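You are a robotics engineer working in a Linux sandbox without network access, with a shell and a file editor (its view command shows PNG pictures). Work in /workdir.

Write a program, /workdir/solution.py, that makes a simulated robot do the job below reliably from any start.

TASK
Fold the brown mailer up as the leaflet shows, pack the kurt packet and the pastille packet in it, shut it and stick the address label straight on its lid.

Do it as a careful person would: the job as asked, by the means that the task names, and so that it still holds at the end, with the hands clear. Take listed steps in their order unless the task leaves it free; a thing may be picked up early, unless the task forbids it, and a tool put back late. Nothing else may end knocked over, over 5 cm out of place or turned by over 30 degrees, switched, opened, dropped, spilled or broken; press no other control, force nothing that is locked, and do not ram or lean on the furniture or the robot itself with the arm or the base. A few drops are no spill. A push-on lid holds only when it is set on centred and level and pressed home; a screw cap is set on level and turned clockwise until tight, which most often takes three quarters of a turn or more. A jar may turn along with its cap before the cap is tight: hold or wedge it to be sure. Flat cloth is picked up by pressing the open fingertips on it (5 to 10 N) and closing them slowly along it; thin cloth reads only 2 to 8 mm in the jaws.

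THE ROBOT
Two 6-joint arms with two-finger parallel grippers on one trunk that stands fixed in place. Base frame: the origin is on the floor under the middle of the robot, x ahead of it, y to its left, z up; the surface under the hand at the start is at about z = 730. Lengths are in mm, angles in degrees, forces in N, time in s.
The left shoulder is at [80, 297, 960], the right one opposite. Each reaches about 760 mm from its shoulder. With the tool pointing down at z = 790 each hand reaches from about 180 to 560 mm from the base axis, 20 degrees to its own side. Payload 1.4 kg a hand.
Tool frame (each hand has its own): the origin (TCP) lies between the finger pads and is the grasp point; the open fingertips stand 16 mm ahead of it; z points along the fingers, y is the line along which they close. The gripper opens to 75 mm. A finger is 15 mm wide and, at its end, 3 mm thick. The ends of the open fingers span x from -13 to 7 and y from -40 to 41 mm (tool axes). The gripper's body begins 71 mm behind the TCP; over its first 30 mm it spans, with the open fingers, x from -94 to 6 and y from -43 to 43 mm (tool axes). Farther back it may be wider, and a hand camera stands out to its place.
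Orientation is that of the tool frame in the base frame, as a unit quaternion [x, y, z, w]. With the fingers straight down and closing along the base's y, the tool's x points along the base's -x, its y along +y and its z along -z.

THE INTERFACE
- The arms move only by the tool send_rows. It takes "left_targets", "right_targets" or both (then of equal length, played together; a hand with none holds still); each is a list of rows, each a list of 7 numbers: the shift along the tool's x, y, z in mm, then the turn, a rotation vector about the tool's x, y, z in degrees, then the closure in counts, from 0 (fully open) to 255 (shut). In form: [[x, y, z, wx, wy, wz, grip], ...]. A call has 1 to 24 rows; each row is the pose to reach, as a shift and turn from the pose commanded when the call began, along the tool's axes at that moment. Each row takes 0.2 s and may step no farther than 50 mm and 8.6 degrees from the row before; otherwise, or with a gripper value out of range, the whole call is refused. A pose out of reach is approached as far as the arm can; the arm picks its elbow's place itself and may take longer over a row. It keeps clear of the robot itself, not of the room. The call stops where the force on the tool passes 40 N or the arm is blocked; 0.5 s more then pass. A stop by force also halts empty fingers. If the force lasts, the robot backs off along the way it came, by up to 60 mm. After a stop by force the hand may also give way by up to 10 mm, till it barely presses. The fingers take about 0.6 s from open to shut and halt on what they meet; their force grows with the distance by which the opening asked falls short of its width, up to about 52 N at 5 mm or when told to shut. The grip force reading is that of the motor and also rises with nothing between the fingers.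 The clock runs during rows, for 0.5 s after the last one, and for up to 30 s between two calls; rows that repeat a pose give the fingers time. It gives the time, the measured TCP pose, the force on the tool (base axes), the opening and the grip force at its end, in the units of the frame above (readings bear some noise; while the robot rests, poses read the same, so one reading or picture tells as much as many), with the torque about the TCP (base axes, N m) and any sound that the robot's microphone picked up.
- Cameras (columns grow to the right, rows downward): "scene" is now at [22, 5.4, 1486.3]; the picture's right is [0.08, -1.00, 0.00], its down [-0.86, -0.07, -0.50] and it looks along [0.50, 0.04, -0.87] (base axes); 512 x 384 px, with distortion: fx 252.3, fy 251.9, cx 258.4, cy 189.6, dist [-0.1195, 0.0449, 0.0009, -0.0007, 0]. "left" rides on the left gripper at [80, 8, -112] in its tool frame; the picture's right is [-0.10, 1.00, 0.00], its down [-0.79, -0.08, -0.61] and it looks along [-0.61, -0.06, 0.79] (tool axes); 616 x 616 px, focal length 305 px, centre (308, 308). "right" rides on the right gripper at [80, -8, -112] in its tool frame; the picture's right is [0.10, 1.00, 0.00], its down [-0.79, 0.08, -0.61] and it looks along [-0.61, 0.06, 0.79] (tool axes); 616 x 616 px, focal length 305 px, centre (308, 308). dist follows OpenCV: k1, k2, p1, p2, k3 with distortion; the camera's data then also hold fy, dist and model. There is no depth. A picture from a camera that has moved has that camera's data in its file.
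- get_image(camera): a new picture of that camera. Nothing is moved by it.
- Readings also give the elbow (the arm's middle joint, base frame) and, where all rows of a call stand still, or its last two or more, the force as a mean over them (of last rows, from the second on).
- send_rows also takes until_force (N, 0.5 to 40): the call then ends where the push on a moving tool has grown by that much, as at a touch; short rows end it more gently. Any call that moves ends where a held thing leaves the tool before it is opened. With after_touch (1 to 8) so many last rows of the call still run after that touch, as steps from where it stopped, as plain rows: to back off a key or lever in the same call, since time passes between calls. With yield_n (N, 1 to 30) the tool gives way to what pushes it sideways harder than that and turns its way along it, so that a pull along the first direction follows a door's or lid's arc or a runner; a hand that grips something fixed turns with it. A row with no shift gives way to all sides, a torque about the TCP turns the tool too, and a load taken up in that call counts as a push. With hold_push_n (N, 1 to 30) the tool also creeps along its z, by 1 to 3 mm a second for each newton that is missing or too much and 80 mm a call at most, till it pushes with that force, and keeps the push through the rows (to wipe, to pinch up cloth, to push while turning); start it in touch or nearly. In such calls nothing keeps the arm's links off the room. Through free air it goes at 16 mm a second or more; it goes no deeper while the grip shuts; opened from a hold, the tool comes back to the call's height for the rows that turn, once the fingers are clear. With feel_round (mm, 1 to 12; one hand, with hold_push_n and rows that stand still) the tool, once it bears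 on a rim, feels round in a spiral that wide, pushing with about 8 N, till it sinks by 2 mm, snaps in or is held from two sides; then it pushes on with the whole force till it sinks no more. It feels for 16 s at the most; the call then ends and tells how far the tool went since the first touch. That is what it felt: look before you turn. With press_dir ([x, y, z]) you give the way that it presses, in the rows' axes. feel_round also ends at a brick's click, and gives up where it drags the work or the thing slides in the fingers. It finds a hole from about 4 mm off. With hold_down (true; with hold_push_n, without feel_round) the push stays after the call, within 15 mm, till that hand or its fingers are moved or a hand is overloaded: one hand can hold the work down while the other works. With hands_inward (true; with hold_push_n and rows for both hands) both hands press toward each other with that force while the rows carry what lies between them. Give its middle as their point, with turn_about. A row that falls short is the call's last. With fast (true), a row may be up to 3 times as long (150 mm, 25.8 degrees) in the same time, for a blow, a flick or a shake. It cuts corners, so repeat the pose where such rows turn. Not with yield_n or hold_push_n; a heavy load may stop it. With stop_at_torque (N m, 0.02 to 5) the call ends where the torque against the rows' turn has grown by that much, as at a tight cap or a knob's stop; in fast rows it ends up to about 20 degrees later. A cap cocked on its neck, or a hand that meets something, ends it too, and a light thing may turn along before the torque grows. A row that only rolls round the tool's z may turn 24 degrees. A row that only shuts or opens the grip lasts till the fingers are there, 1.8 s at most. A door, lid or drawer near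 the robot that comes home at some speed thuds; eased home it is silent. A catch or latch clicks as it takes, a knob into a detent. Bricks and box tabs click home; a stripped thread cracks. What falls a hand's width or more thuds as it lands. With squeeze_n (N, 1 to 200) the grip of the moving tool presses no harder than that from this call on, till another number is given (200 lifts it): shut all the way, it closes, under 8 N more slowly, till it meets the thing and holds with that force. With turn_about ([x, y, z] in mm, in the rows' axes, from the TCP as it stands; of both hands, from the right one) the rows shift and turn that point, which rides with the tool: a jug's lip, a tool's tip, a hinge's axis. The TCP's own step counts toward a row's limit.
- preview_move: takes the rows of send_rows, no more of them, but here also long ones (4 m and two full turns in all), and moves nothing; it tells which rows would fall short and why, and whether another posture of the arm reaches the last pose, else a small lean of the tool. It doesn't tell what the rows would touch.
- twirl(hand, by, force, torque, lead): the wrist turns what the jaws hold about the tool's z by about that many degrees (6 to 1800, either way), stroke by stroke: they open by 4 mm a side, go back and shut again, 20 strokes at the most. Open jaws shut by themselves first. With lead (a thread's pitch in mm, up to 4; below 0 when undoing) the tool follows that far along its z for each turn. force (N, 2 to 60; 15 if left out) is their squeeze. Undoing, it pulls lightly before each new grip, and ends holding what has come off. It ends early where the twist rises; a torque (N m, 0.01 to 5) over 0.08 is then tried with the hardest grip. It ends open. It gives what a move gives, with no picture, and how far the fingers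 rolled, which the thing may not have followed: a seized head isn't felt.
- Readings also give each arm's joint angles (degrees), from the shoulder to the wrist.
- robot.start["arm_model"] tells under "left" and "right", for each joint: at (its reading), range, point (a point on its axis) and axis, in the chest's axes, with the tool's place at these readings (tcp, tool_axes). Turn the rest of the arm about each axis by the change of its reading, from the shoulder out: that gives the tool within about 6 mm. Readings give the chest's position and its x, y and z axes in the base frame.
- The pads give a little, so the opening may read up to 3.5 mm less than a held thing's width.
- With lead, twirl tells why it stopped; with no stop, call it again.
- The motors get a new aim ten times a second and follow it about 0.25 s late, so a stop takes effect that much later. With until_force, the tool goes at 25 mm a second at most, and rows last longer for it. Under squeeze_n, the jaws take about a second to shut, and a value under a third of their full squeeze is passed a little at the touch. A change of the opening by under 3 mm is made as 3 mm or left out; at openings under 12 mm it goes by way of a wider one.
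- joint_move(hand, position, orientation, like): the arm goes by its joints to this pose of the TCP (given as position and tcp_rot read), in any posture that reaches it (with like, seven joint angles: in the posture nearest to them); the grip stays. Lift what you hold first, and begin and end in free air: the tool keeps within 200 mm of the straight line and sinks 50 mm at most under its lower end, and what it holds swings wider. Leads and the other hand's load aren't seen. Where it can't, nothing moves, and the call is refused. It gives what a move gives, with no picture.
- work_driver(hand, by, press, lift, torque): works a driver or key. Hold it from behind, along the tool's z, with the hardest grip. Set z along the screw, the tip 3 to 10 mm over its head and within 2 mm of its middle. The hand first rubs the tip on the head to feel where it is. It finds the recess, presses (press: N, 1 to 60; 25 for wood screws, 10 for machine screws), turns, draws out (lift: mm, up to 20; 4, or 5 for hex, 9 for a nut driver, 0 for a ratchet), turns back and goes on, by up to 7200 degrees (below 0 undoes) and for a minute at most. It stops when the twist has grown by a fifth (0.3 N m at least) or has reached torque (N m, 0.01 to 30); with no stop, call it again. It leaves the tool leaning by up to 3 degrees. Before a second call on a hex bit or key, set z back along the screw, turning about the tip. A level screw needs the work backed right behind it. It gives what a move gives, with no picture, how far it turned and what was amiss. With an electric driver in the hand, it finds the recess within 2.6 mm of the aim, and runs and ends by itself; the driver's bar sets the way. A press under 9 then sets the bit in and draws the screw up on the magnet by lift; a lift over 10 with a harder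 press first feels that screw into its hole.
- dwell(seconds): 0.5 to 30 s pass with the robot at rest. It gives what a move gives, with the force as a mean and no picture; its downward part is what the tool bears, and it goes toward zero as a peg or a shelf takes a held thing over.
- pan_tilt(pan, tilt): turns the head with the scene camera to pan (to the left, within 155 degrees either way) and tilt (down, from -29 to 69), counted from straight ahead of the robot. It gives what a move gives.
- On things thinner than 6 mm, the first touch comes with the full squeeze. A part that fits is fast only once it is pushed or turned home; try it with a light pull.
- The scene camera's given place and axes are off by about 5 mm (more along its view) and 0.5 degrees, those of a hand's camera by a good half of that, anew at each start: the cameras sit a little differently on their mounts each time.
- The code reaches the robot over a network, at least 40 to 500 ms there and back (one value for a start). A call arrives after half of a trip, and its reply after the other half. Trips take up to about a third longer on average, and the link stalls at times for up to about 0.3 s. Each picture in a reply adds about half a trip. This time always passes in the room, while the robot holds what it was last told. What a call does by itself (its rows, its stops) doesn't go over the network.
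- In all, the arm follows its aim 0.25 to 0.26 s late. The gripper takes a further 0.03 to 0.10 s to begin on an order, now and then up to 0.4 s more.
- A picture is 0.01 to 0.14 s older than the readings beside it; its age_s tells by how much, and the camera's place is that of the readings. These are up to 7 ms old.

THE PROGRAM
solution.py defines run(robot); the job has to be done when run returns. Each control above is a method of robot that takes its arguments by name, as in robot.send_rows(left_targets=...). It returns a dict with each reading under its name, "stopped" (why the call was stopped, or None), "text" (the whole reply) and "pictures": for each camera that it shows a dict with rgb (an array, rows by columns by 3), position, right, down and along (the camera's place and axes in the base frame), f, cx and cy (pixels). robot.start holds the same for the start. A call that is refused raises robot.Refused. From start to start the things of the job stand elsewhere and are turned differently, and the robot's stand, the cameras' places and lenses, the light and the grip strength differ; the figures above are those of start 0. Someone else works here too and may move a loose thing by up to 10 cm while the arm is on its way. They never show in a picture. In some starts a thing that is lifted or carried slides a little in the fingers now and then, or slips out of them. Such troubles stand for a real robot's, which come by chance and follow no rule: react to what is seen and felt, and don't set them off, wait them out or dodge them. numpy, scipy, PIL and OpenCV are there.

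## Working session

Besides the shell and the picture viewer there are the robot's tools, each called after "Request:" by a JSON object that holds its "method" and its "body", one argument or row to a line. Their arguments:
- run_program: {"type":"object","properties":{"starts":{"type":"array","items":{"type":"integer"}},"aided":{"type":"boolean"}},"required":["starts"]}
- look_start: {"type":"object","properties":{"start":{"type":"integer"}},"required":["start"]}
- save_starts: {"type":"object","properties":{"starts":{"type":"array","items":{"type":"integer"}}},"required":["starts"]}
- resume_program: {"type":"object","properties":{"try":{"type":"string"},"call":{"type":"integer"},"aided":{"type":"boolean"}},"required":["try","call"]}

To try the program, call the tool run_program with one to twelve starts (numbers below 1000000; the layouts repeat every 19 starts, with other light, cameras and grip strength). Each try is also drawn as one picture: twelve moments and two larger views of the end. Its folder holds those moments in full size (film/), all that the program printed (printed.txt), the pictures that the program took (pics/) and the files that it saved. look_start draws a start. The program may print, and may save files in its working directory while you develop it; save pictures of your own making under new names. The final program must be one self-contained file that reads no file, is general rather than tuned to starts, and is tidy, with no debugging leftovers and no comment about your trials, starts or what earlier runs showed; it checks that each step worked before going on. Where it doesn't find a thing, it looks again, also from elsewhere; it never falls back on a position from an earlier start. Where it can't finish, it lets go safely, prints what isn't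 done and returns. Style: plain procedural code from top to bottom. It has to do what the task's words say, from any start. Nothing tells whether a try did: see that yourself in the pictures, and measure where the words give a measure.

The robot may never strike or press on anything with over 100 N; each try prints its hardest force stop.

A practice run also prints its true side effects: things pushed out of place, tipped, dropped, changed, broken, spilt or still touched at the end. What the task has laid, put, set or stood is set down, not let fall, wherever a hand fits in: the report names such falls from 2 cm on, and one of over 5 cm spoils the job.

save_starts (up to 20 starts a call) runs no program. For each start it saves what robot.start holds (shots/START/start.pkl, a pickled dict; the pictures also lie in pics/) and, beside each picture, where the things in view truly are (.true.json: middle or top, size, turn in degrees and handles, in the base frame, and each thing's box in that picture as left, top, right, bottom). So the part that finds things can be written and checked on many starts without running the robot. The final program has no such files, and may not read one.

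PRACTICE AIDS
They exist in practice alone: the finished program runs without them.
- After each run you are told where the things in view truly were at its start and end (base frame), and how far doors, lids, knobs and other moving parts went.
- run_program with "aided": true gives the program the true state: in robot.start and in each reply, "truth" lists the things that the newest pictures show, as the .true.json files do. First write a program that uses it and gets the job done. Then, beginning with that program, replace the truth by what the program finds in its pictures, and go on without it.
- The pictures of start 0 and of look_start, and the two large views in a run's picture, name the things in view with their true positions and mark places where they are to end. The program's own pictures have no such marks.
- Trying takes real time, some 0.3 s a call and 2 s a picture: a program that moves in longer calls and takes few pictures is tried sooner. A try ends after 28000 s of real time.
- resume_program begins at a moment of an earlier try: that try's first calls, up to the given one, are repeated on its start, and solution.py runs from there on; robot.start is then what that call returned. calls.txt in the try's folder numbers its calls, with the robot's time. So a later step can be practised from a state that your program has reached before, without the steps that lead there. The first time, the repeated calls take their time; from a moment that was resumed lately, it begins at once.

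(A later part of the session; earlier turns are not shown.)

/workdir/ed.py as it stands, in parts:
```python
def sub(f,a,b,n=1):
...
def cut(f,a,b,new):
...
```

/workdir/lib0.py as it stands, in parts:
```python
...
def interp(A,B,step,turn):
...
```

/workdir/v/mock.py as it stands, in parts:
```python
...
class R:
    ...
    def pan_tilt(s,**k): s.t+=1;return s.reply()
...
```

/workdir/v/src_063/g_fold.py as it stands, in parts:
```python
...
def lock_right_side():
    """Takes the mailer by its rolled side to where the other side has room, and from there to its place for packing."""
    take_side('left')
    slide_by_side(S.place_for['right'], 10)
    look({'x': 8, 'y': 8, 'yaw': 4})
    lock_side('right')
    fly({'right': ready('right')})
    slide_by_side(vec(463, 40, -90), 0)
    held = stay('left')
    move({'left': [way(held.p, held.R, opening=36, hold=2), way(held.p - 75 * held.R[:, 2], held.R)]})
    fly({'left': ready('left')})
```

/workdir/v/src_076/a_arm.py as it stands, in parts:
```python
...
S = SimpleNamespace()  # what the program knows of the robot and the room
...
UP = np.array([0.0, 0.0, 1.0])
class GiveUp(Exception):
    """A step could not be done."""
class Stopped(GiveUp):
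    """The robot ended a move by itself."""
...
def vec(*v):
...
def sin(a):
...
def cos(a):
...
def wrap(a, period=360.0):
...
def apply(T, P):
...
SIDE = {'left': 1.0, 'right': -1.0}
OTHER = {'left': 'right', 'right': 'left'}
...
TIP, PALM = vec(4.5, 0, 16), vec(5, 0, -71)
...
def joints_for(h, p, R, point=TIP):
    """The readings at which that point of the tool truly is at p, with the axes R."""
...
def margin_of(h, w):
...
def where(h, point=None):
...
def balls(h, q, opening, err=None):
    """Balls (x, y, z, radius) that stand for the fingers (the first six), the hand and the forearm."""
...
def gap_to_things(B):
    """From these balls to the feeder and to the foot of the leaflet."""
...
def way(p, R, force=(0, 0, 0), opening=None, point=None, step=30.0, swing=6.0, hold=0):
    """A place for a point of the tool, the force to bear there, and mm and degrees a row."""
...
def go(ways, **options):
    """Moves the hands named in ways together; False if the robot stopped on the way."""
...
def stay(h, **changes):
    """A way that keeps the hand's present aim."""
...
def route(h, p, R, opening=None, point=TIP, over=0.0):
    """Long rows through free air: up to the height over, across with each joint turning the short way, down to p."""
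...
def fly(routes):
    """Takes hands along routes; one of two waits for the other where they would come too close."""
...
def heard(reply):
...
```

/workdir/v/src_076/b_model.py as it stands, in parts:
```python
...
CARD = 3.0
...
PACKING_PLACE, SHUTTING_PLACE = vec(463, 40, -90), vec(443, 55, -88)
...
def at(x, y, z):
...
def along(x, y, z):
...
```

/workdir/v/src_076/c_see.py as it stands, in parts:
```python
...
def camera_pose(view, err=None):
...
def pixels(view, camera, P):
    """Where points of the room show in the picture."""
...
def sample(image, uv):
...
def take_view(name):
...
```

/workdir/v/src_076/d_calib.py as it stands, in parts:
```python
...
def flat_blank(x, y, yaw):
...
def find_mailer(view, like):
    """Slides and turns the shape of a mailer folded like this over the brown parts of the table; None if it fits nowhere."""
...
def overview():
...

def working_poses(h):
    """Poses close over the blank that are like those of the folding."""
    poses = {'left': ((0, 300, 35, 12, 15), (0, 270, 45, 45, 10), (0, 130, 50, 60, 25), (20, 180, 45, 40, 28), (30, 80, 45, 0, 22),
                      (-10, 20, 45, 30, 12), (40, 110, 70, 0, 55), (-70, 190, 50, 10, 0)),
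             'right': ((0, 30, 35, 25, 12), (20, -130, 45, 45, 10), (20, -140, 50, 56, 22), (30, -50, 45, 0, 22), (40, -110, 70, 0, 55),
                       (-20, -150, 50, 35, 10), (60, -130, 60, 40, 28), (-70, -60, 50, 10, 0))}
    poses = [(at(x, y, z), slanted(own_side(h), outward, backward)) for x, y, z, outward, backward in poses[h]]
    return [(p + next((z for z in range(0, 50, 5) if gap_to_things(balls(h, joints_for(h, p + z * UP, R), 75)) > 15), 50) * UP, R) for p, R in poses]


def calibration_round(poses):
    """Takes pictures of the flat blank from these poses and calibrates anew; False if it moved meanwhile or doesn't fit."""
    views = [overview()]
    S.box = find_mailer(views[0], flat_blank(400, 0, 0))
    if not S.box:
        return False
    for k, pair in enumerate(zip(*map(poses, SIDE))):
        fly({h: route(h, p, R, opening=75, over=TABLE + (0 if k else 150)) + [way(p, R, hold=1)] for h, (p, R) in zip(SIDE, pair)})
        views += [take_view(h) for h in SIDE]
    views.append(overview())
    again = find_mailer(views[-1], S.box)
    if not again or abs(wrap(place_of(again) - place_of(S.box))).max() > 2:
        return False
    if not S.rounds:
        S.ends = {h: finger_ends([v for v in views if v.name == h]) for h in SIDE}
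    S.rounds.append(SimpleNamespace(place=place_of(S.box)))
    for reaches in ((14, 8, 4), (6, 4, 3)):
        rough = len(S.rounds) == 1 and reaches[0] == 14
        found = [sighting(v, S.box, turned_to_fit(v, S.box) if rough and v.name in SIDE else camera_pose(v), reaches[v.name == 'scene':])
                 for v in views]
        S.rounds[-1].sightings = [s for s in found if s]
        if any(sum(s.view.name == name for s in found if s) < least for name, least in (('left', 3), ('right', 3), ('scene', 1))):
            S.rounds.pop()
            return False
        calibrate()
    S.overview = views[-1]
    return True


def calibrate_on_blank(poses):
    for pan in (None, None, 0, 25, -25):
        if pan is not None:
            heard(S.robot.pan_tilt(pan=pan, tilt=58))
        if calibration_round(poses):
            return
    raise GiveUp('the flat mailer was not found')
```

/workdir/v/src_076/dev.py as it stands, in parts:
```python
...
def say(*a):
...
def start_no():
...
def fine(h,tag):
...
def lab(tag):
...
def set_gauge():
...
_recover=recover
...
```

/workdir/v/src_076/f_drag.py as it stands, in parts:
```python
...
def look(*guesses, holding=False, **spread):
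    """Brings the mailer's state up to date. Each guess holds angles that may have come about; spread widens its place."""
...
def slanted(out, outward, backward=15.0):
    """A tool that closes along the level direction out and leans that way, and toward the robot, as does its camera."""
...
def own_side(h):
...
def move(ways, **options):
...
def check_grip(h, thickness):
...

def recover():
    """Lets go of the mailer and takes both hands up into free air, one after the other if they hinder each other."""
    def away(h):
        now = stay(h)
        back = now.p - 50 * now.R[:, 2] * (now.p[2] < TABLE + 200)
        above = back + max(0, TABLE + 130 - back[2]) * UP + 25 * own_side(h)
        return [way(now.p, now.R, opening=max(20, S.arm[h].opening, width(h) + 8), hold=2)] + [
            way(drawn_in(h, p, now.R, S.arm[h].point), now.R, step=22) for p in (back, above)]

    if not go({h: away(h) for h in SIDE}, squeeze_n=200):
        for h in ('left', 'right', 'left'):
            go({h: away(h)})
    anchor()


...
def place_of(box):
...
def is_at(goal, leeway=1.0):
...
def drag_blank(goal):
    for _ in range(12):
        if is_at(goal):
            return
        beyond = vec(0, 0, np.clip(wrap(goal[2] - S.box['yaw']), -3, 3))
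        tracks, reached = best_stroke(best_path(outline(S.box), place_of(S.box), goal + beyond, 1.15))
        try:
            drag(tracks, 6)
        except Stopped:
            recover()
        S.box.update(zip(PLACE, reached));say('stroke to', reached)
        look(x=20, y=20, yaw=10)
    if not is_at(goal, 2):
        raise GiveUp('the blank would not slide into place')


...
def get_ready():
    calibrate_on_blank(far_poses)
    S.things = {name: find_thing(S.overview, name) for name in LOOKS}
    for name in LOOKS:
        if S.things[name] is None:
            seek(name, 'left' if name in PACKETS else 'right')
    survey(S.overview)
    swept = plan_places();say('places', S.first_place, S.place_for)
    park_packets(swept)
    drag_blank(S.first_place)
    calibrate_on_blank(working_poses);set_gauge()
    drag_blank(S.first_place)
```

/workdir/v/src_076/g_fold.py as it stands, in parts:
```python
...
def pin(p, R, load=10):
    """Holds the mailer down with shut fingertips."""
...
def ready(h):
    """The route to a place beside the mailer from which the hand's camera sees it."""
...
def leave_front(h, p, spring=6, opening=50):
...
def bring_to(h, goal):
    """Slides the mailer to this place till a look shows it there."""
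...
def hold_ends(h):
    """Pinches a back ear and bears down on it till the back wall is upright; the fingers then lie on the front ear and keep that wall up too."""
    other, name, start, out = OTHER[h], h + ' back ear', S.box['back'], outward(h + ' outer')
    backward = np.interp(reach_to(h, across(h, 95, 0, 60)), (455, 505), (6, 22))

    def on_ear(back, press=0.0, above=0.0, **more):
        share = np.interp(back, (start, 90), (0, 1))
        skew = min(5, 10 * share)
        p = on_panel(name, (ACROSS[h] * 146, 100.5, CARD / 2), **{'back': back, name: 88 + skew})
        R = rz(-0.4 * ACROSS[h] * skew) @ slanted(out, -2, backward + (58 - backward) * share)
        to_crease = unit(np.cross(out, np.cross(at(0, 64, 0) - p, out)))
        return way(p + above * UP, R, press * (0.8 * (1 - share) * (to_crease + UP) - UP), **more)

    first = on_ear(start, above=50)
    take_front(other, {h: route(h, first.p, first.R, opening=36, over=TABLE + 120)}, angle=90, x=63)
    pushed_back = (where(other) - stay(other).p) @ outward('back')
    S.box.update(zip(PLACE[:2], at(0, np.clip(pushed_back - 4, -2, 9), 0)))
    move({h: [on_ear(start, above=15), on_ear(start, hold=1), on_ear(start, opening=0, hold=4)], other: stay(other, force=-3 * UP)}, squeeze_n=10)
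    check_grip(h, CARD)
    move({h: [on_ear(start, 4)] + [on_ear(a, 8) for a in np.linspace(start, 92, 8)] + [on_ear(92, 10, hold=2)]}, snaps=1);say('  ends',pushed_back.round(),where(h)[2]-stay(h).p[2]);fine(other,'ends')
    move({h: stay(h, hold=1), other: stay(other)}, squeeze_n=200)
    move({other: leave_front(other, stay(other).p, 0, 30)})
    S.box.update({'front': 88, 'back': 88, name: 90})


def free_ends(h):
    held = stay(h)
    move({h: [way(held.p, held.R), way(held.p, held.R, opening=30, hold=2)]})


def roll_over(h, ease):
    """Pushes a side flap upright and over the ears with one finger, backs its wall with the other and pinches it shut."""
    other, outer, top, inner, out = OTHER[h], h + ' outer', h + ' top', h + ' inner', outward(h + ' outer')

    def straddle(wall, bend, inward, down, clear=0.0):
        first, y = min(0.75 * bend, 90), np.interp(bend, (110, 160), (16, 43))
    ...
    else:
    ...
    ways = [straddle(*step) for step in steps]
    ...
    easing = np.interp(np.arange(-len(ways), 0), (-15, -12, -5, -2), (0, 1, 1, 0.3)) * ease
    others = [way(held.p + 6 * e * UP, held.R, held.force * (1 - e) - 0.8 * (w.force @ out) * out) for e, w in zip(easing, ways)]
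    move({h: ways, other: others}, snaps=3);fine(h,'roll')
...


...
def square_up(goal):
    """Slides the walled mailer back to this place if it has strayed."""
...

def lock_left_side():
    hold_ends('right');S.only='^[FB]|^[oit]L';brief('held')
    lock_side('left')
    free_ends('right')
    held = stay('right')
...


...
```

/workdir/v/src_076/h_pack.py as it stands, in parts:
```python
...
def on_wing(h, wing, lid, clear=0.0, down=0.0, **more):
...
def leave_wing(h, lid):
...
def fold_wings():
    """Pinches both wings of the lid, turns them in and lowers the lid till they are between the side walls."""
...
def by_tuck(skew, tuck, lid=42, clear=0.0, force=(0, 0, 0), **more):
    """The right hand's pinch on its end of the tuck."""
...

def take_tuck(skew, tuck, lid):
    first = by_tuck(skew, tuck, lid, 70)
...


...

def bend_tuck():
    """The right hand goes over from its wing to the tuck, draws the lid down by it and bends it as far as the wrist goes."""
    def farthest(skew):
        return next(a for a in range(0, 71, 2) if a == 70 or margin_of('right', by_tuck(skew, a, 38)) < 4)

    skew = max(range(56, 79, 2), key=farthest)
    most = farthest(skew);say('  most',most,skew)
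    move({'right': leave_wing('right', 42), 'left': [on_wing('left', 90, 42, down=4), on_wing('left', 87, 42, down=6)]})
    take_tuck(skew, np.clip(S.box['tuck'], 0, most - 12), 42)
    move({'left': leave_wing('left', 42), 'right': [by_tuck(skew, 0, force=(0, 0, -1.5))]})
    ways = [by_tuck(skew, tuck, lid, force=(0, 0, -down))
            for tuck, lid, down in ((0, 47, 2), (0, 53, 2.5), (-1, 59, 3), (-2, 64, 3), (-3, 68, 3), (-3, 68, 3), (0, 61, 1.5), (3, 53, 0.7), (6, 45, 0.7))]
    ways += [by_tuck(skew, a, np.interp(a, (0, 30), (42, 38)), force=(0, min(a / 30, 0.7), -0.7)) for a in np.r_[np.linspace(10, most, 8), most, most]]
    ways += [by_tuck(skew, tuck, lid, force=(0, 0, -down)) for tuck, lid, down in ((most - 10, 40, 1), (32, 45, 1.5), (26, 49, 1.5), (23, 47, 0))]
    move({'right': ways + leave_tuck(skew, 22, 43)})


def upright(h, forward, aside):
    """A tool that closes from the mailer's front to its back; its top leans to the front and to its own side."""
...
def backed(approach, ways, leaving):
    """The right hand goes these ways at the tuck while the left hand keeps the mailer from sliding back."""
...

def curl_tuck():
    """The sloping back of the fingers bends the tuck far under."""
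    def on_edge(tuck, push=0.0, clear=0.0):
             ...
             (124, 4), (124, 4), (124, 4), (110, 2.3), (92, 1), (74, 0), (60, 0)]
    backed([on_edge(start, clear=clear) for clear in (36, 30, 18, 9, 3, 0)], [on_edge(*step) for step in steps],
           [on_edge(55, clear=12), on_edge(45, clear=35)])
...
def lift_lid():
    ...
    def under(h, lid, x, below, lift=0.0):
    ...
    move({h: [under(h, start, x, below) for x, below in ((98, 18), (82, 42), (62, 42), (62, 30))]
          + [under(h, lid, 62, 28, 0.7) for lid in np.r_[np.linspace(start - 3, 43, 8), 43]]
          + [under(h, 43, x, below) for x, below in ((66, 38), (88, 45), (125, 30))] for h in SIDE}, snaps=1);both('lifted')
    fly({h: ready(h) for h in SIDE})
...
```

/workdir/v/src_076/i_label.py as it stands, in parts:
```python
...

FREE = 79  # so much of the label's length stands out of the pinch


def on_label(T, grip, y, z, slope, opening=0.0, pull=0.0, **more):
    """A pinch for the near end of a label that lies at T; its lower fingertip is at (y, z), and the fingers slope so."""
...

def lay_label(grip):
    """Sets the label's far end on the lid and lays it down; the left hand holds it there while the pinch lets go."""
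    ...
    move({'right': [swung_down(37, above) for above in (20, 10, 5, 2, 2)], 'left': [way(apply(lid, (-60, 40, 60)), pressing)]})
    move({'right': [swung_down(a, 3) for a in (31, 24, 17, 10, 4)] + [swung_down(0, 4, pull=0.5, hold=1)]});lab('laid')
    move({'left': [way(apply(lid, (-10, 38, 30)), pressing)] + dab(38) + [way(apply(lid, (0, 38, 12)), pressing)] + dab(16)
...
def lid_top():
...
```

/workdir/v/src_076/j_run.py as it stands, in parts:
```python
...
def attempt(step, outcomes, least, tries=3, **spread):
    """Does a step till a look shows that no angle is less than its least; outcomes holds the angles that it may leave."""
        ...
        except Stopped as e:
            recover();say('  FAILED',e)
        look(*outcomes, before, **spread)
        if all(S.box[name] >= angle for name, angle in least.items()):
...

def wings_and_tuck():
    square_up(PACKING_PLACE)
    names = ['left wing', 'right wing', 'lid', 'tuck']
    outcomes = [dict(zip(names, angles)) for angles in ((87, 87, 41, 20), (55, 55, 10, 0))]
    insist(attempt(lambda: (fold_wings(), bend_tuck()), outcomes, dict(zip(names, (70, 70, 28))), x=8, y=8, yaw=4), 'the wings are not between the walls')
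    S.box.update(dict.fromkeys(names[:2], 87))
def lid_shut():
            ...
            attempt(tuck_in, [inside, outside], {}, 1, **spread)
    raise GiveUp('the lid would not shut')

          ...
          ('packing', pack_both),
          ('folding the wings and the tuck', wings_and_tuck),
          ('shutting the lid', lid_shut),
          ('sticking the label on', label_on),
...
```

View /tmp/lab.png

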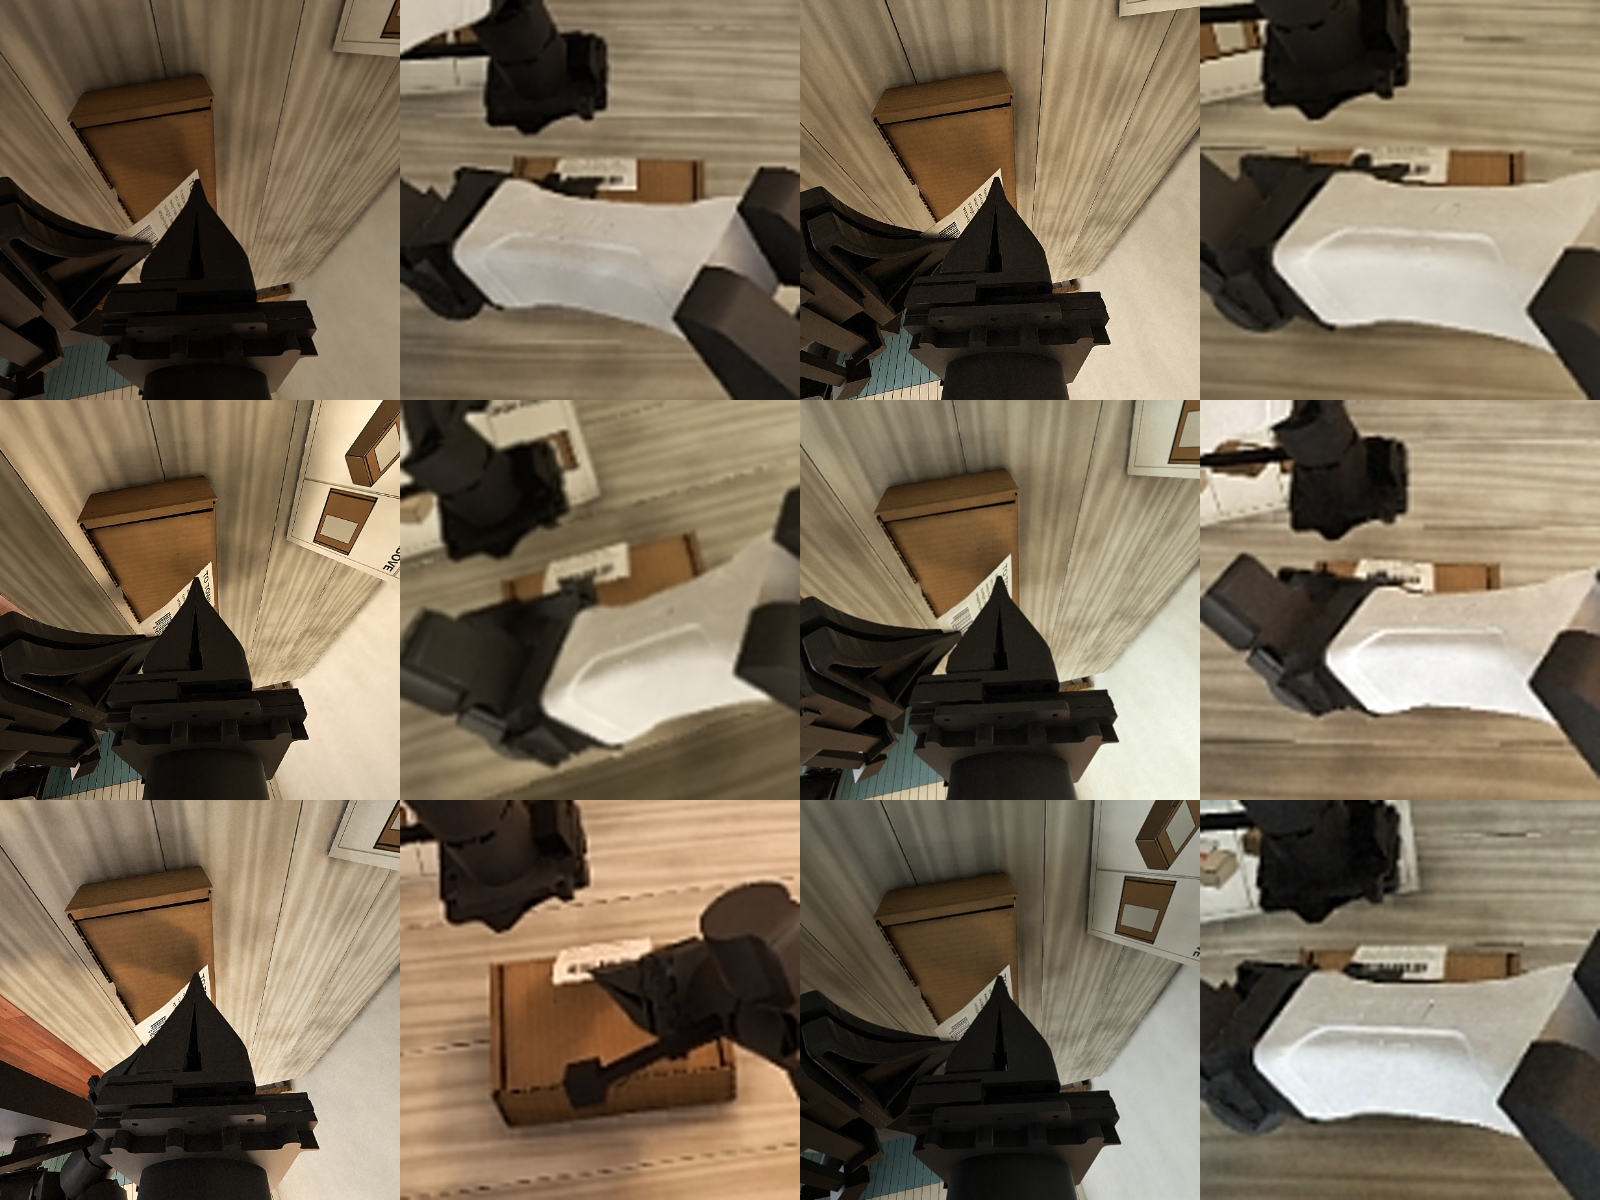

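```bash
cd /workdir; cat > /tmp/e77.py <<'E'
from ed import *
# calibration
f='src/d_calib.py'
sub(f,'''def working_poses(h):
    """Poses close over the blank that are like those of the folding."""''','''def working_poses(h, lift):
    """Poses close over the blank that are like those of the folding."""''')
sub(f,"poses = [(at(x, y, z), slanted(own_side(h), outward, backward))","poses = [(at(x, y, z + lift), slanted(own_side(h), outward, backward))")
sub(f,"for z in range(0, 50, 5) if gap_to_things(balls(h, joints_for(h, p + z * UP, R), 75)) > 15), 50)","for z in range(0, 70, 5) if gap_to_things(balls(h, joints_for(h, p + z * UP, R), 75)) > 16 + lift), 70)")
sub(f,'''    views = [overview()]
    S.box = find_mailer(views[0], flat_blank(400, 0, 0))
    if not S.box:
        return False
''','''    views = [overview()]
    first = find_mailer(views[0], flat_blank(400, 0, 0))
    if not first:
        return False
    S.box = first
''')
sub(f,'''    again = find_mailer(views[-1], S.box)
    if not again or abs(wrap(place_of(again) - place_of(S.box))).max() > 2:
        return False
''','''    S.box = find_mailer(views[-1], first) or first
    if S.box is first or abs(wrap(place_of(S.box) - place_of(first))).max() > 2:
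        say('  FAILED calibration',place_of(S.box),place_of(first))
        return False
''')
sub(f,'''def calibrate_on_blank(poses):
    for pan in (None, None, 0, 25, -25):
        if pan is not None:
            heard(S.robot.pan_tilt(pan=pan, tilt=58))
        if calibration_round(poses):
            return
    raise GiveUp('the flat mailer was not found')''','''def calibrate_from_afar():
    for pan in (None, None, 0, 25, -25):
        if pan is not None:
            heard(S.robot.pan_tilt(pan=pan, tilt=58))
        if calibration_round(far_poses):
            return
    raise GiveUp('the flat mailer was not found')


def calibrate_from_near():
    """Refines the calibration with the blank in its place, from higher up if a hand has brushed it."""
    for lift in (10, 22, 36):
        drag_blank(S.first_place)
        try:
            if calibration_round(lambda h: working_poses(h, lift)):
                return
        except Stopped:
            recover()
            look(x=20, y=20, yaw=10)''')
f='src/f_drag.py'
sub(f,"    calibrate_on_blank(far_poses)\n","    calibrate_from_afar()\n")
sub(f,'''    drag_blank(S.first_place)
    calibrate_on_blank(working_poses);set_gauge()
''','''    calibrate_from_near();set_gauge()
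''')
sub(f,'''def recover():
    """Lets go of the mailer and takes both hands up into free air, one after the other if they hinder each other."""''','''def recover(first=None):
    """Lets go of the mailer and takes both hands up into free air; one goes first if it is named or if they hinder each other."""''')
sub(f,'''    if not go({h: away(h) for h in SIDE}, squeeze_n=200):
''','''    if first:
        go({first: away(first)}, squeeze_n=200)
    if not go({h: away(h) for h in SIDE if h != first}, squeeze_n=200):
''')
# hold_ends
f='src/g_fold.py'
sub(f,'''    move({other: leave_front(other, stay(other).p, 0, 30)})
    S.box.update({'front': 88, 'back': 88, name: 90})
''','''    move({other: leave_front(other, stay(other).p, 0, 30)})
    ease_off(h, 2.6)
    S.box.update({'front': 88, 'back': 88, name: 90})


def ease_off(h, rise):
    """Bears down less and less till the hand has risen so far: at their stops the end walls are in the side flap's way."""
    held, low = stay(h), where(h)[2]
    for share in np.arange(0.8, -0.1, -0.05):
        move({h: way(np.r_[held.p[:2], low + rise], held.R, share * held.force)})
        if where(h)[2] > low + rise:
            break
    say('  eased off',share,where(h)[2]-low);fine(OTHER[h],'off')
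''')
sub(f,"others = [way(held.p + 6 * e * UP, held.R, held.force * (1 - e) - 0.8 * (w.force @ out) * out)","others = [way(held.p + 2 * e * UP, held.R, held.force - 0.8 * (w.force @ out) * out)")
sub(f,'''def lock_left_side():
    hold_ends''','''def lock_left_side():
    if not is_at(S.place_for['left'], 2):
        bring_to('right', S.place_for['left'])
    hold_ends''')
# tuck
f='src/h_pack.py'
cut(f,"def take_tuck(","def upright(",'''def tuck_reach():
    """The skew of the pinch with which the wrist bends the tuck farthest, and how far that is."""
    def farthest(skew):
        return next(a for a in range(0, 71, 2) if a == 70 or margin_of('right', by_tuck(skew, a, 38)) < 4)

    skew = max(range(56, 85, 2), key=farthest)
    return skew, farthest(skew)


def take_tuck(skew, tuck, lid):
    return [by_tuck(skew, tuck, lid, 70, opening=70, point=TIP), by_tuck(skew, tuck, lid, 30), by_tuck(skew, tuck, lid, hold=1),
            by_tuck(skew, tuck, lid, opening=0, hold=3)]


def leave_tuck(skew, tuck, lid):
    return [by_tuck(skew, tuck, lid), by_tuck(skew, tuck, lid, opening=45, hold=2), by_tuck(skew, tuck, lid, 70)]


def draw_lid_down():
    """The right hand goes over from its wing to the tuck and draws the lid down by it, so that it stays half shut."""
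    skew, most = tuck_reach()
    first, *ways = take_tuck(skew, np.clip(S.box['tuck'], 0, most - 12), 42)
    move({'right': leave_wing('right', 42), 'left': [on_wing('left', 90, 42, down=4), on_wing('left', 87, 42, down=6)]})
    fly({'right': route('right', first.p, first.R, opening=70)})
    move({'right': ways})
    check_grip('right', CARD)
    move({'left': leave_wing('left', 42), 'right': [by_tuck(skew, 0, force=(0, 0, -1.5))]})
    ways = [by_tuck(skew, tuck, lid, force=(0, 0, -down))
            for tuck, lid, down in ((0, 47, 2), (0, 53, 2.5), (-1, 59, 3), (-2, 64, 3), (-3, 68, 3), (-3, 68, 3), (0, 61, 1.5), (2, 53, 0.7), (3, 47, 0.3))]
    move({'right': ways + leave_tuck(skew, 2, 43)})


''')
sub(f,'''def curl_tuck():
    """The sloping back of the fingers bends the tuck far under."""''','''def bend_tuck():
    """Pinches the tuck and bends it as far as the wrist goes."""
    skew, most = tuck_reach();say('  most',most,skew)
    lid, start = S.box['lid'], np.clip(S.box['tuck'], -15, most - 24)
    ways = [by_tuck(skew, start + t * (most - start), np.interp(t, (0, 0.5), (lid, 38)), force=min(1, 1.6 * t) * vec(0, 3, -2))
            for t in np.r_[np.linspace(0.1, 1, 9), 1, 1]]
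    ways += [by_tuck(skew, share * most, lid, force=(0, push, -down))
             for share, lid, push, down in ((0.82, 40, 1.5, 1.5), (0.62, 44, 0.5, 1.5), (0.5, 48, 0, 1.5), (0.45, 46, 0, 0))]
    fly({'right': ready('right')})
    backed(take_tuck(skew, start, lid), ways, leave_tuck(skew, 0.43 * most, 43))
    fly({h: ready(h) for h in SIDE})


def curl_tuck():
    """The sloping back of the fingers bends the tuck far under."""''')
sub(f,'''    backed([on_edge(start, clear=clear) for clear''','''    fly({'right': ready('right')})
    backed([on_edge(start, clear=clear) for clear''')
sub(f,'''for lid in np.r_[np.linspace(start - 3, 43, 8), 43]]
          + [under(h, 43, x, below)''','''for lid in np.r_[np.linspace(start - 3, 48, 7), 48]]
          + [under(h, 48, x, below)''')
f='src/j_run.py'
sub(f,"            recover();say('  FAILED',e)\n        look(*(dict(zip(names","            recover(h);say('  FAILED',e)\n        look(*(dict(zip(names")
sub(f,"def wings_and_tuck():","def wings_in():")
sub(f,"((87, 87, 41, 20), (55, 55, 10, 0))","((87, 87, 43, 1), (55, 55, 10, 0))")
sub(f,"(fold_wings(), bend_tuck())","(fold_wings(), draw_lid_down())")
cut(f,"    for _ in range(12):\n        square_up(SHUTTING","    raise GiveUp('the lid would not shut')",'''    for _ in range(16):
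        square_up(SHUTTING_PLACE)
        lid, tuck = S.box['lid'], S.box['tuck']
        if lid > 82 or lid + tuck > 152:
            if attempt(press_home, [{'lid': 90, 'tuck': 89}, outside], {'lid': 84}, 1, **spread):
                S.box.update(lid=90, tuck=89)
                return
        elif lid < 30:
            wings_in()
        elif tuck < (25 if lid > 57 else 12):
            attempt(bend_tuck, [{'lid': 43, 'tuck': 22}], {}, 1, **spread)
        elif lid > 57:
            attempt(lift_lid, [{'lid': 42, 'tuck': tuck}], {}, 1, **spread)
        elif tuck < 40:
            attempt(curl_tuck, [{'lid': 46, 'tuck': 49}, {'lid': 62, 'tuck': tuck}], {}, 1, **spread)
        else:
            attempt(tuck_in, [inside, outside], {}, 1, **spread)
''')
sub(f,"('folding the wings and the tuck', wings_and_tuck)","('folding the wings', wings_in)")
sub(f,"('shutting the lid', lid_shut)","('folding the tuck and shutting the lid', lid_shut)")
# label
f='src/i_label.py'
sub(f,'''FREE = 79  # so much of the label's length stands out of the pinch


''','')
cut(f,"def lay_label(","    move({'right': [swung_down(a, 3)",'''def free_length():
    """How far the label stands out of the pinch, by where its pale face ends against the lid in the left hand's picture."""
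    view, lengths = take_view('left'), np.arange(56, 116)
    P = where('right') + [[along(x, s * cos(43), -s * sin(43)) for x in range(-24, 13, 3)] for s in lengths]
    red = np.median(sample(view.red, pixels(view, camera_pose(view), P)), axis=1)
    pale, brown = np.median(red[:10]), np.median(red[-12:]);say('  free',pale,brown,lengths[0] + (red < (pale + brown) / 2).sum(),where('right'),red.round(1)[::4])
    return np.clip(lengths[0] + (red < (pale + brown) / 2).sum(), 70, 95) if brown - pale > 0.25 else FREE


def lay_label(grip):
    """Sets the label's far end on the lid and lays it down; the left hand holds it there while the pinch lets go."""
    def swung_down(angle, above=0.0, **more):
        return on_label(lid, grip, 50 - free * cos(angle), free * sin(angle) + above, 32, **more)

    def dab(y, press=6):
        return pin(apply(lid, (0, y, 0)), pressing, press)

    lid = lid_top()
    pressing, first = upright('left', 0, 30), on_label(lid, grip, -38, 83, 32)
    fly({'right': route('right', first.p, first.R, point=first.point, over=lid[2, 3] + 125) + [way(first.p, first.R, hold=2)],
         'left': route('left', apply(lid, (-75, 30, 75)), upright('left', 8, 12), opening=70)});lab('over')
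    free = free_length()
    near = 50 - free
    move({'right': [swung_down(37, above) for above in (32, 20, 10, 5, 2, 2)], 'left': [way(apply(lid, (-60, 40, 60)), pressing, opening=0)]})
''')
sub(f,'''def on_label(T, grip''','''FREE = 83  # so much of the label's length most often stands out of the pinch


def on_label(T, grip''')
E
cat ed.py; python3 /tmp/e77.py; grep -n "SHUTTING_PLACE =" src/*.py; head -12 src/i_label.py
```

```text
def sub(f,a,b,n=1):
    s=open(f).read();assert s.count(a)>=1,('missing',f,a[:60]);assert n!=1 or s.count(a)==1,('many',f,a[:60]);open(f,'w').write(s.replace(a,b))
def cut(f,a,b,new):
    s=open(f).read();i=s.index(a);j=s.index(b,i+1) if b else len(s);open(f,'w').write(s[:i]+new+s[j:])
src/b_model.py:39:PACKING_PLACE, SHUTTING_PLACE = vec(463, 40, -90), vec(443, 55, -88)


# ---------------------------------------------------------------- the label

FREE = 83  # so much of the label's length most often stands out of the pinch


def on_label(T, grip, y, z, slope, opening=0.0, pull=0.0, **more):
    """A pinch for the near end of a label that lies at T; its lower fingertip is at (y, z), and the fingers slope so."""
    M = T[:3, :3] @ rx(-slope)
    R = tool(M @ vec(-sin(grip.skew), cos(grip.skew), 0), grip.camera * M[:, 2])
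    return way(apply(T, (0, y, z)), R, -pull * T[:3, 1], opening=opening, point=(-1, -grip.camera * opening / 2, 16), swing=8.3, **more)
```

```bash
cd /workdir; sed -i 's/vec(463, 40, -90), vec(443, 55, -88)/vec(463, 40, -90), vec(448, 52, -82)/' src/b_model.py; cp exp_plain.py exp.py; cat >> exp.py <<'E'

_bend=bend_tuck
def bend_tuck():
    if start_no() in (324,7) and not getattr(S,'weak',0):
        S.weak=1;say('  WEAK no bend');return curl_tuck()
    _bend()
_move9=move
def move(ways,**o):
    if sys._getframe(1).f_code.co_name=='roll_over' and start_no() in (325,7) and not getattr(S,'weak2',0):
        S.weak2=1;say('  WEAK roll')
        _move9({h:w[:8] for h,w in ways.items()},**o);S.place_for['left']=S.place_for['left']+(0,35*(1 if S.place_for['left'][1]<-20 else -1),0);raise Stopped('forced')
    return _move9(ways,**o)
E
sed -n 73,79p src/dev.py | cut -c1-250; sed -n 179,182p src/dev.py; sh mk.sh; OUT="[25,79,65]" sh mocks.sh 7 10 | cut -c1-150
```

```text
def move(ways,**o):
    k=getattr(S,'trace',0);S.moved=list(ways)
    if not k or o.get('until_force'): return _move(ways,**o)
    ways={h:[SimpleNamespace(**{**vars(w),'hold':0}) for w in(W if isinstance(W,list) else[W]) for _ in range(w.hold+1)] for h,W in ways.items()}
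    for i in range(0,max(map(len,ways.values())),k):
        try: _move({h:W[i:i+k] for h,W in ways.items() if W[i:i+k]},**o)
        finally: both('') if getattr(S,'both',0) else brief('row%d'%(i+k))
def caller():
    f=sys._getframe(1)
    while f.f_code.co_name in('move','go','fly','plan_rows','graze','<dictcomp>','<listcomp>'): f=f.f_back
    return f.f_code.co_name
== 7 
GAVE UP the flat mailer was not found 117.6 None
== 10 
GAVE UP the flat mailer was not found 117.8 None
```

```bash
cd /workdir; cat mocks.sh; grep -n "find_mailer\|calibrat\|take_view\|def look\|fit_mailer" mock*.py v/mock*.py 2>/dev/null | cut -c1-260; tail -5 /tmp/mock_7.txt | cut -c1-200
```

```text
cd /workdir; for s in $*; do echo $s; done | xargs -P2 -I{} sh -c 'N=400 python3 v/mock.py {} > /tmp/mock_{}.txt 2>&1'
for s in $*; do echo "== $s $(grep -a places /tmp/mock_start$s/log.txt | sed 's/array//g')"; awk '/GAVE|arms|stand$|Error|File|feeder/ || (/friction/ && $6>36 && $4=="move")' /tmp/mock_$s.txt | head -10; done
v/mock.py:37:G['fit_mailer']=fit
v/mock.py:49:G['calibrate_on_blank']=cal
GAVE UP the flat mailer was not found 117.6 None
mock ok: 118 s, 48 calls, 80 pictures
```

```bash
cd /workdir; sed -n 20,70p v/mock.py | cut -c1-260
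```

```text
            if rows:
                assert len(rows)<=24;r=np.array(rows[-1],float);s.T[h]=s.T[h]@G['pose'](r[:3],G['turn'](r[3:6]));s.w[h]=max(51 if o.get('squeeze_n')==25 or (s.w[h]==51 and r[6]==255) else 7,75*(1-r[6]/255));n=len(rows)
        s.t+=.2*n+.7;return s.reply()
    def get_image(s,camera):
        s.init();s.t+=.15;s.pics+=1;p=overview_picture() if OV and camera=='scene' else dict(s.start['pictures'][camera])
        if camera!='scene':
            C=s.T[camera]@S.mount[camera];p.update(position=C[:3,3],right=C[:3,0],down=C[:3,1],along=C[:3,2])
        return {'pictures':{camera:p}}
    def joint_move(s,**k): s.t+=1.2;return s.reply()
    def dwell(s,seconds): s.init();s.t+=seconds;return s.reply()
    def pan_tilt(s,**k): s.t+=1;return s.reply()
OUT=eval(os.environ.get('OUT','[]'))
def fit(views,guesses,spread):
    b=dict(guesses[0])
    if b['lid']==76 and OUT: b.update(lid=OUT.pop(),tuck=52)
    if spread.get('x')==20: b.update({n:b[n]+.9*G['wrap'](g-b[n]) for n,g in zip(G['PLACE'],S.first_place)} if np.abs(G['wrap'](G['place_of'](b)-S.first_place)).max()<40 else {})
    return b,1.0
G['fit_mailer']=fit
LAY=pickle.load(open('/workdir/v/layouts.pkl','rb'))[int(start)%19]
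import glob,json
from PIL import Image
OV=[f for f in sorted(glob.glob('/workdir/runs/06[3-9]_start*/pics/002_scene.png')) if int(f.split('start')[1].split('/')[0])%19==int(start)%19]
def overview_picture():
    j=json.load(open(OV[-1][:-4]+'.json'));j=j.get('camera',j);return {**{k:np.array(v) if isinstance(v,list) else v for k,v in j.items()},'rgb':np.array(Image.open(OV[-1]).convert('RGB'))}
def cal(poses):
    if not getattr(S,'box',None): S.box=G['flat_blank'](*LAY['brown mailer']['centre'][:2],LAY['brown mailer']['yaw'])
    S.overview=G['overview']()
    for k,pair in enumerate(zip(*map(poses,G['SIDE']))): G['fly']({h:G['route'](h,p,R,opening=75,over=730+(0 if k else 150))+[G['way'](p,R,hold=1)] for h,(p,R) in zip(G['SIDE'],pair)})
    G['overview']()
G['calibrate_on_blank']=cal
import itertools;cnt=itertools.count()
G['redness_inside']=lambda:np.full(900,(0,-1,1)[min(next(cnt),2)])
G['label_shows']=lambda:True
G['true_box']=lambda:dict(S.box)
_ft=G['find_thing']
def ft(view,name,floor=730,near=None):
    if name in getattr(S,'things',{}) and S.things[name]: return S.things[name]
    t=pickle.load(open('/workdir/v/layouts.pkl','rb'))[int(start)%19][name.replace('label','address label')]
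    return G['SimpleNamespace'](top=np.r_[t['centre'][:2],730+G['LOOKS'][name].height],yaw=t['yaw'],score=1)
G['find_thing']=ft
G['truth']=lambda _t=G['truth']:{**{n:{'centre':[0,0,0],'yaw':0} for n in G['PACKETS']},**_t()}  # clicks
G['checkpoint']=lambda name:G['say']('GRAZE ---- done',name,S.last['time_s'])
r=R();G['run'](r);print('mock ok: %.0f s, %d calls, %d pictures'%(r.t-t0,r.n,r.pics));os.system('grep -aE "beyond|GAVE|GRAZE" log.txt | head -%s'%os.environ.get('N',8))
```

```bash
cd /workdir; sed -i "s/^    G\['overview'\]()$/    G['overview']();return True/; s/^G\['calibrate_on_blank'\]=cal/G['calibration_round']=cal/" v/mock.py; sed -i "s/'move','go','fly','plan_rows'/'move','go','fly','plan_rows'/" src/dev.py; OUT="[25,79,65]" sh mocks.sh 7 12 | cut -c1-150; tail -2 /tmp/mock_7.txt /tmp/mock_12.txt| cut -c1-200; grep -a beyond /tmp/mock_7.txt /tmp/mock_12.txt | awk '{print $3,$4}' | sort | uniq -c
```

```text
== 7 places [410. -15.  -4.] {'right': ([436.,  80., -90.]), 'left': ([436. , -22.5, -90. ]), 'ears': ([436.,  80., -90.])}
  File "solution.py", line 2237, in lock
  File "solution.py", line 1789, in lock_left_side
  File "solution.py", line 1781, in lock_side
  File "solution.py", line 1694, in roll_over
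  File "solution.py", line 2543, in move
  File "/workdir/v/mock.py", line 62, in <module>
    r=R();G['run'](r);print('mock ok: %.0f s, %d calls, %d pictures'%(r.t-t0,r.n,r.pics));os.system('grep -aE "beyond|GAVE|GRAZE" log.txt | head -%s'%
  File "solution.py", line 2531, in run
  File "solution.py", line 2527, in work
  File "solution.py", line 2318, in do
== 12 places [410.  10.  -4.] {'right': ([436., 110., -90.]), 'left': ([436., -10., -90.]), 'ears': ([436., 100., -90.])}
  GRAZE feeder t104 raise_front gap 19 at [ 107. -221.   86.]
  GRAZE feeder t183 take_front gap 20 at [334.  36.  95.]
  GRAZE feeder t190 slip_under gap 20 at [332.  36.  95.]
  GRAZE feeder t192 raise_side gap 18 at [319.  36.  87.]
      1 ok: %.0ftail: option used in invalid context -- 2
```

```bash
cd /workdir; tail -n 8 /tmp/mock_7.txt | cut -c1-200; tail -n 3 /tmp/mock_12.txt | cut -c1-200; sed -n 143,178p src/dev.py | cut -c1-200
```

```text
    ~~~~~^^
  File "solution.py", line 2307, in <lambda>
    ('locking the left side', lambda: lock('left', lock_left_side)),
                                      ~~~~^^^^^^^^^^^^^^^^^^^^^^^^
  File "solution.py", line 2239, in lock
    recover(h);say('  FAILED',e)
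    ~~~~~~~^^^
TypeError: recover() takes 0 positional arguments but 1 was given
GRAZE ---- done label 730.6
GRAZE ---- done clear 733.7
mock ok: 734 s, 298 calls, 122 pictures
def record(r):
    S.rec=r
_go0=go
def go(ways,**o):
    ok=_go0(ways,**o);m=truth().get('brown mailer')
    if not m or not hasattr(S,'box') or not S.box: return ok
    f=sys._getframe(1)
    while f.f_code.co_name in('move','go','fly'): f=f.f_back
    B=inverse(frames(true_box())['base'])@getattr(S,'gauge',np.eye(4));old=getattr(S,'old_angles',{});A={**old,**{SHORT[k]:round(v['now']) for k,v in truth().items() if k in SHORT}};S.old_angles=A
    I=lambda v:','.join('%d'%round(x) for x in v)
    open('trace.txt','a').write('%.1f %s%s %s box %s,%d,%d %s\n'%(S.last['time_s'],f.f_code.co_name,'' if ok else ' STOP',' '.join('%s %s o%s f%s w%d'%(h[0].upper(),I(apply(B,where(h))),I(B[:3,:3]@(wh
    return ok
def hand_points(h,q,opening):
    T=tool_pose(h,q);y=opening/2+3
    P=[(x,v,z) for x in(-94,-44,6) for v in(-43,0,43) for z in(-71,-101)]+[(x,s*y,16) for x in(-9,7) for s in(1,-1)]+[(x,s*(y+8),-30) for x in(-45,7) for s in(1,-1)]
    B=balls(h,q,opening)[10:]
    return np.vstack([apply(T,P),B[:,:3]-B[:,3:]*UP])
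if 'mock' in os.getcwd():
    _go2=go
    def go(ways,**o):
        f=sys._getframe(1)
        while f.f_code.co_name in('move','go','fly'): f=f.f_back
        L=getattr(S,'things',{}).get('label')
        if L is not None and 'right' in ways and f.f_code.co_name not in('take_label','peel','scoop'):
            W=ways['right'];prev=S.arm['right'];P=[]
            for a in plan_rows('right',W if isinstance(W,list) else[W]):
                P+=[hand_points('right',prev.aim+(a.aim-prev.aim)*t,a.opening) for t in(.33,.67,1)];prev=a
            P=np.vstack(P);Q=(P-L.top)@rz(L.yaw)
            d=np.linalg.norm(np.maximum(np.maximum(vec(-60,-26,-75)-Q,Q-vec(60,92,0)),0),axis=1);k=d.argmin()
            if d[k]<22: say('  GRAZE feeder t%.0f'%S.last['time_s'],f.f_code.co_name,'gap',round(d[k]),'at',apply(inverse(frames(S.box)['base']),P[k]).round())
        return _go2(ways,**o)

_recover=recover
def recover():
    S.trace=0;S.both=0;_recover()
```

```bash
cd /workdir; python3 - <<'E'
from ed import *
sub('src/dev.py',"def recover():\n    S.trace=0;S.both=0;_recover()","def recover(first=None):\n    S.trace=0;S.both=0;_recover(first)")
E
sh mk.sh; OUT="[25,79,65]" sh mocks.sh 7 11 | cut -c1-150; tail -qn 1 /tmp/mock_7.txt /tmp/mock_11.txt; grep -ah "beyond reach" /tmp/mock_start7/log.txt /tmp/mock_start11/log.txt | awk '{print $3,$4}' | sort | uniq -c; grep -a "most" /tmp/mock_start7/log.txt
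```

```text
== 7 places [410. -15.  -4.] {'right': ([436.,  80., -90.]), 'left': ([436. , -22.5, -90. ]), 'ears': ([436.,  80., -90.])}
== 11 places [410. -15.  -4.] {'right': ([436.,  50., -90.]), 'left': ([436., -35., -90.]), 'ears': ([436.,  50., -90.])}
  GRAZE feeder t50 drag gap 14 at [ -43. -147.   84.]
mock ok: 740 s, 307 calls, 124 pictures
mock ok: 761 s, 316 calls, 123 pictures
     15 right take_label
  most 64 82
```

```bash
cd /workdir; grep -a "beyond reach" /tmp/mock_start7/log.txt /tmp/mock_start11/log.txt | cut -c1-150 | head -4; grep -ac "beyond reach right take_label" runs/076_start{311,315,283}/log.txt; rm -rf v/src_077; cp -r src v/src_077; cp solution.py v/sol_077.py
```

```text
/tmp/mock_start11/log.txt:beyond reach right take_label [ 281. -431.  887.] [-44.  35.  88.  90.  56. -28.]
/tmp/mock_start11/log.txt:beyond reach right take_label [ 268. -430.  882.] [-52.  39.  92.  94.  47. -38.]
/tmp/mock_start11/log.txt:beyond reach right take_label [ 262. -430.  880.] [-57.  41.  94.  95.  43. -42.]
/tmp/mock_start11/log.txt:beyond reach right take_label [ 262. -430.  844.] [-57.  43.  95.  92.  43. -42.]
runs/076_start311/log.txt:0
runs/076_start315/log.txt:0
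runs/076_start283/log.txt:0
```

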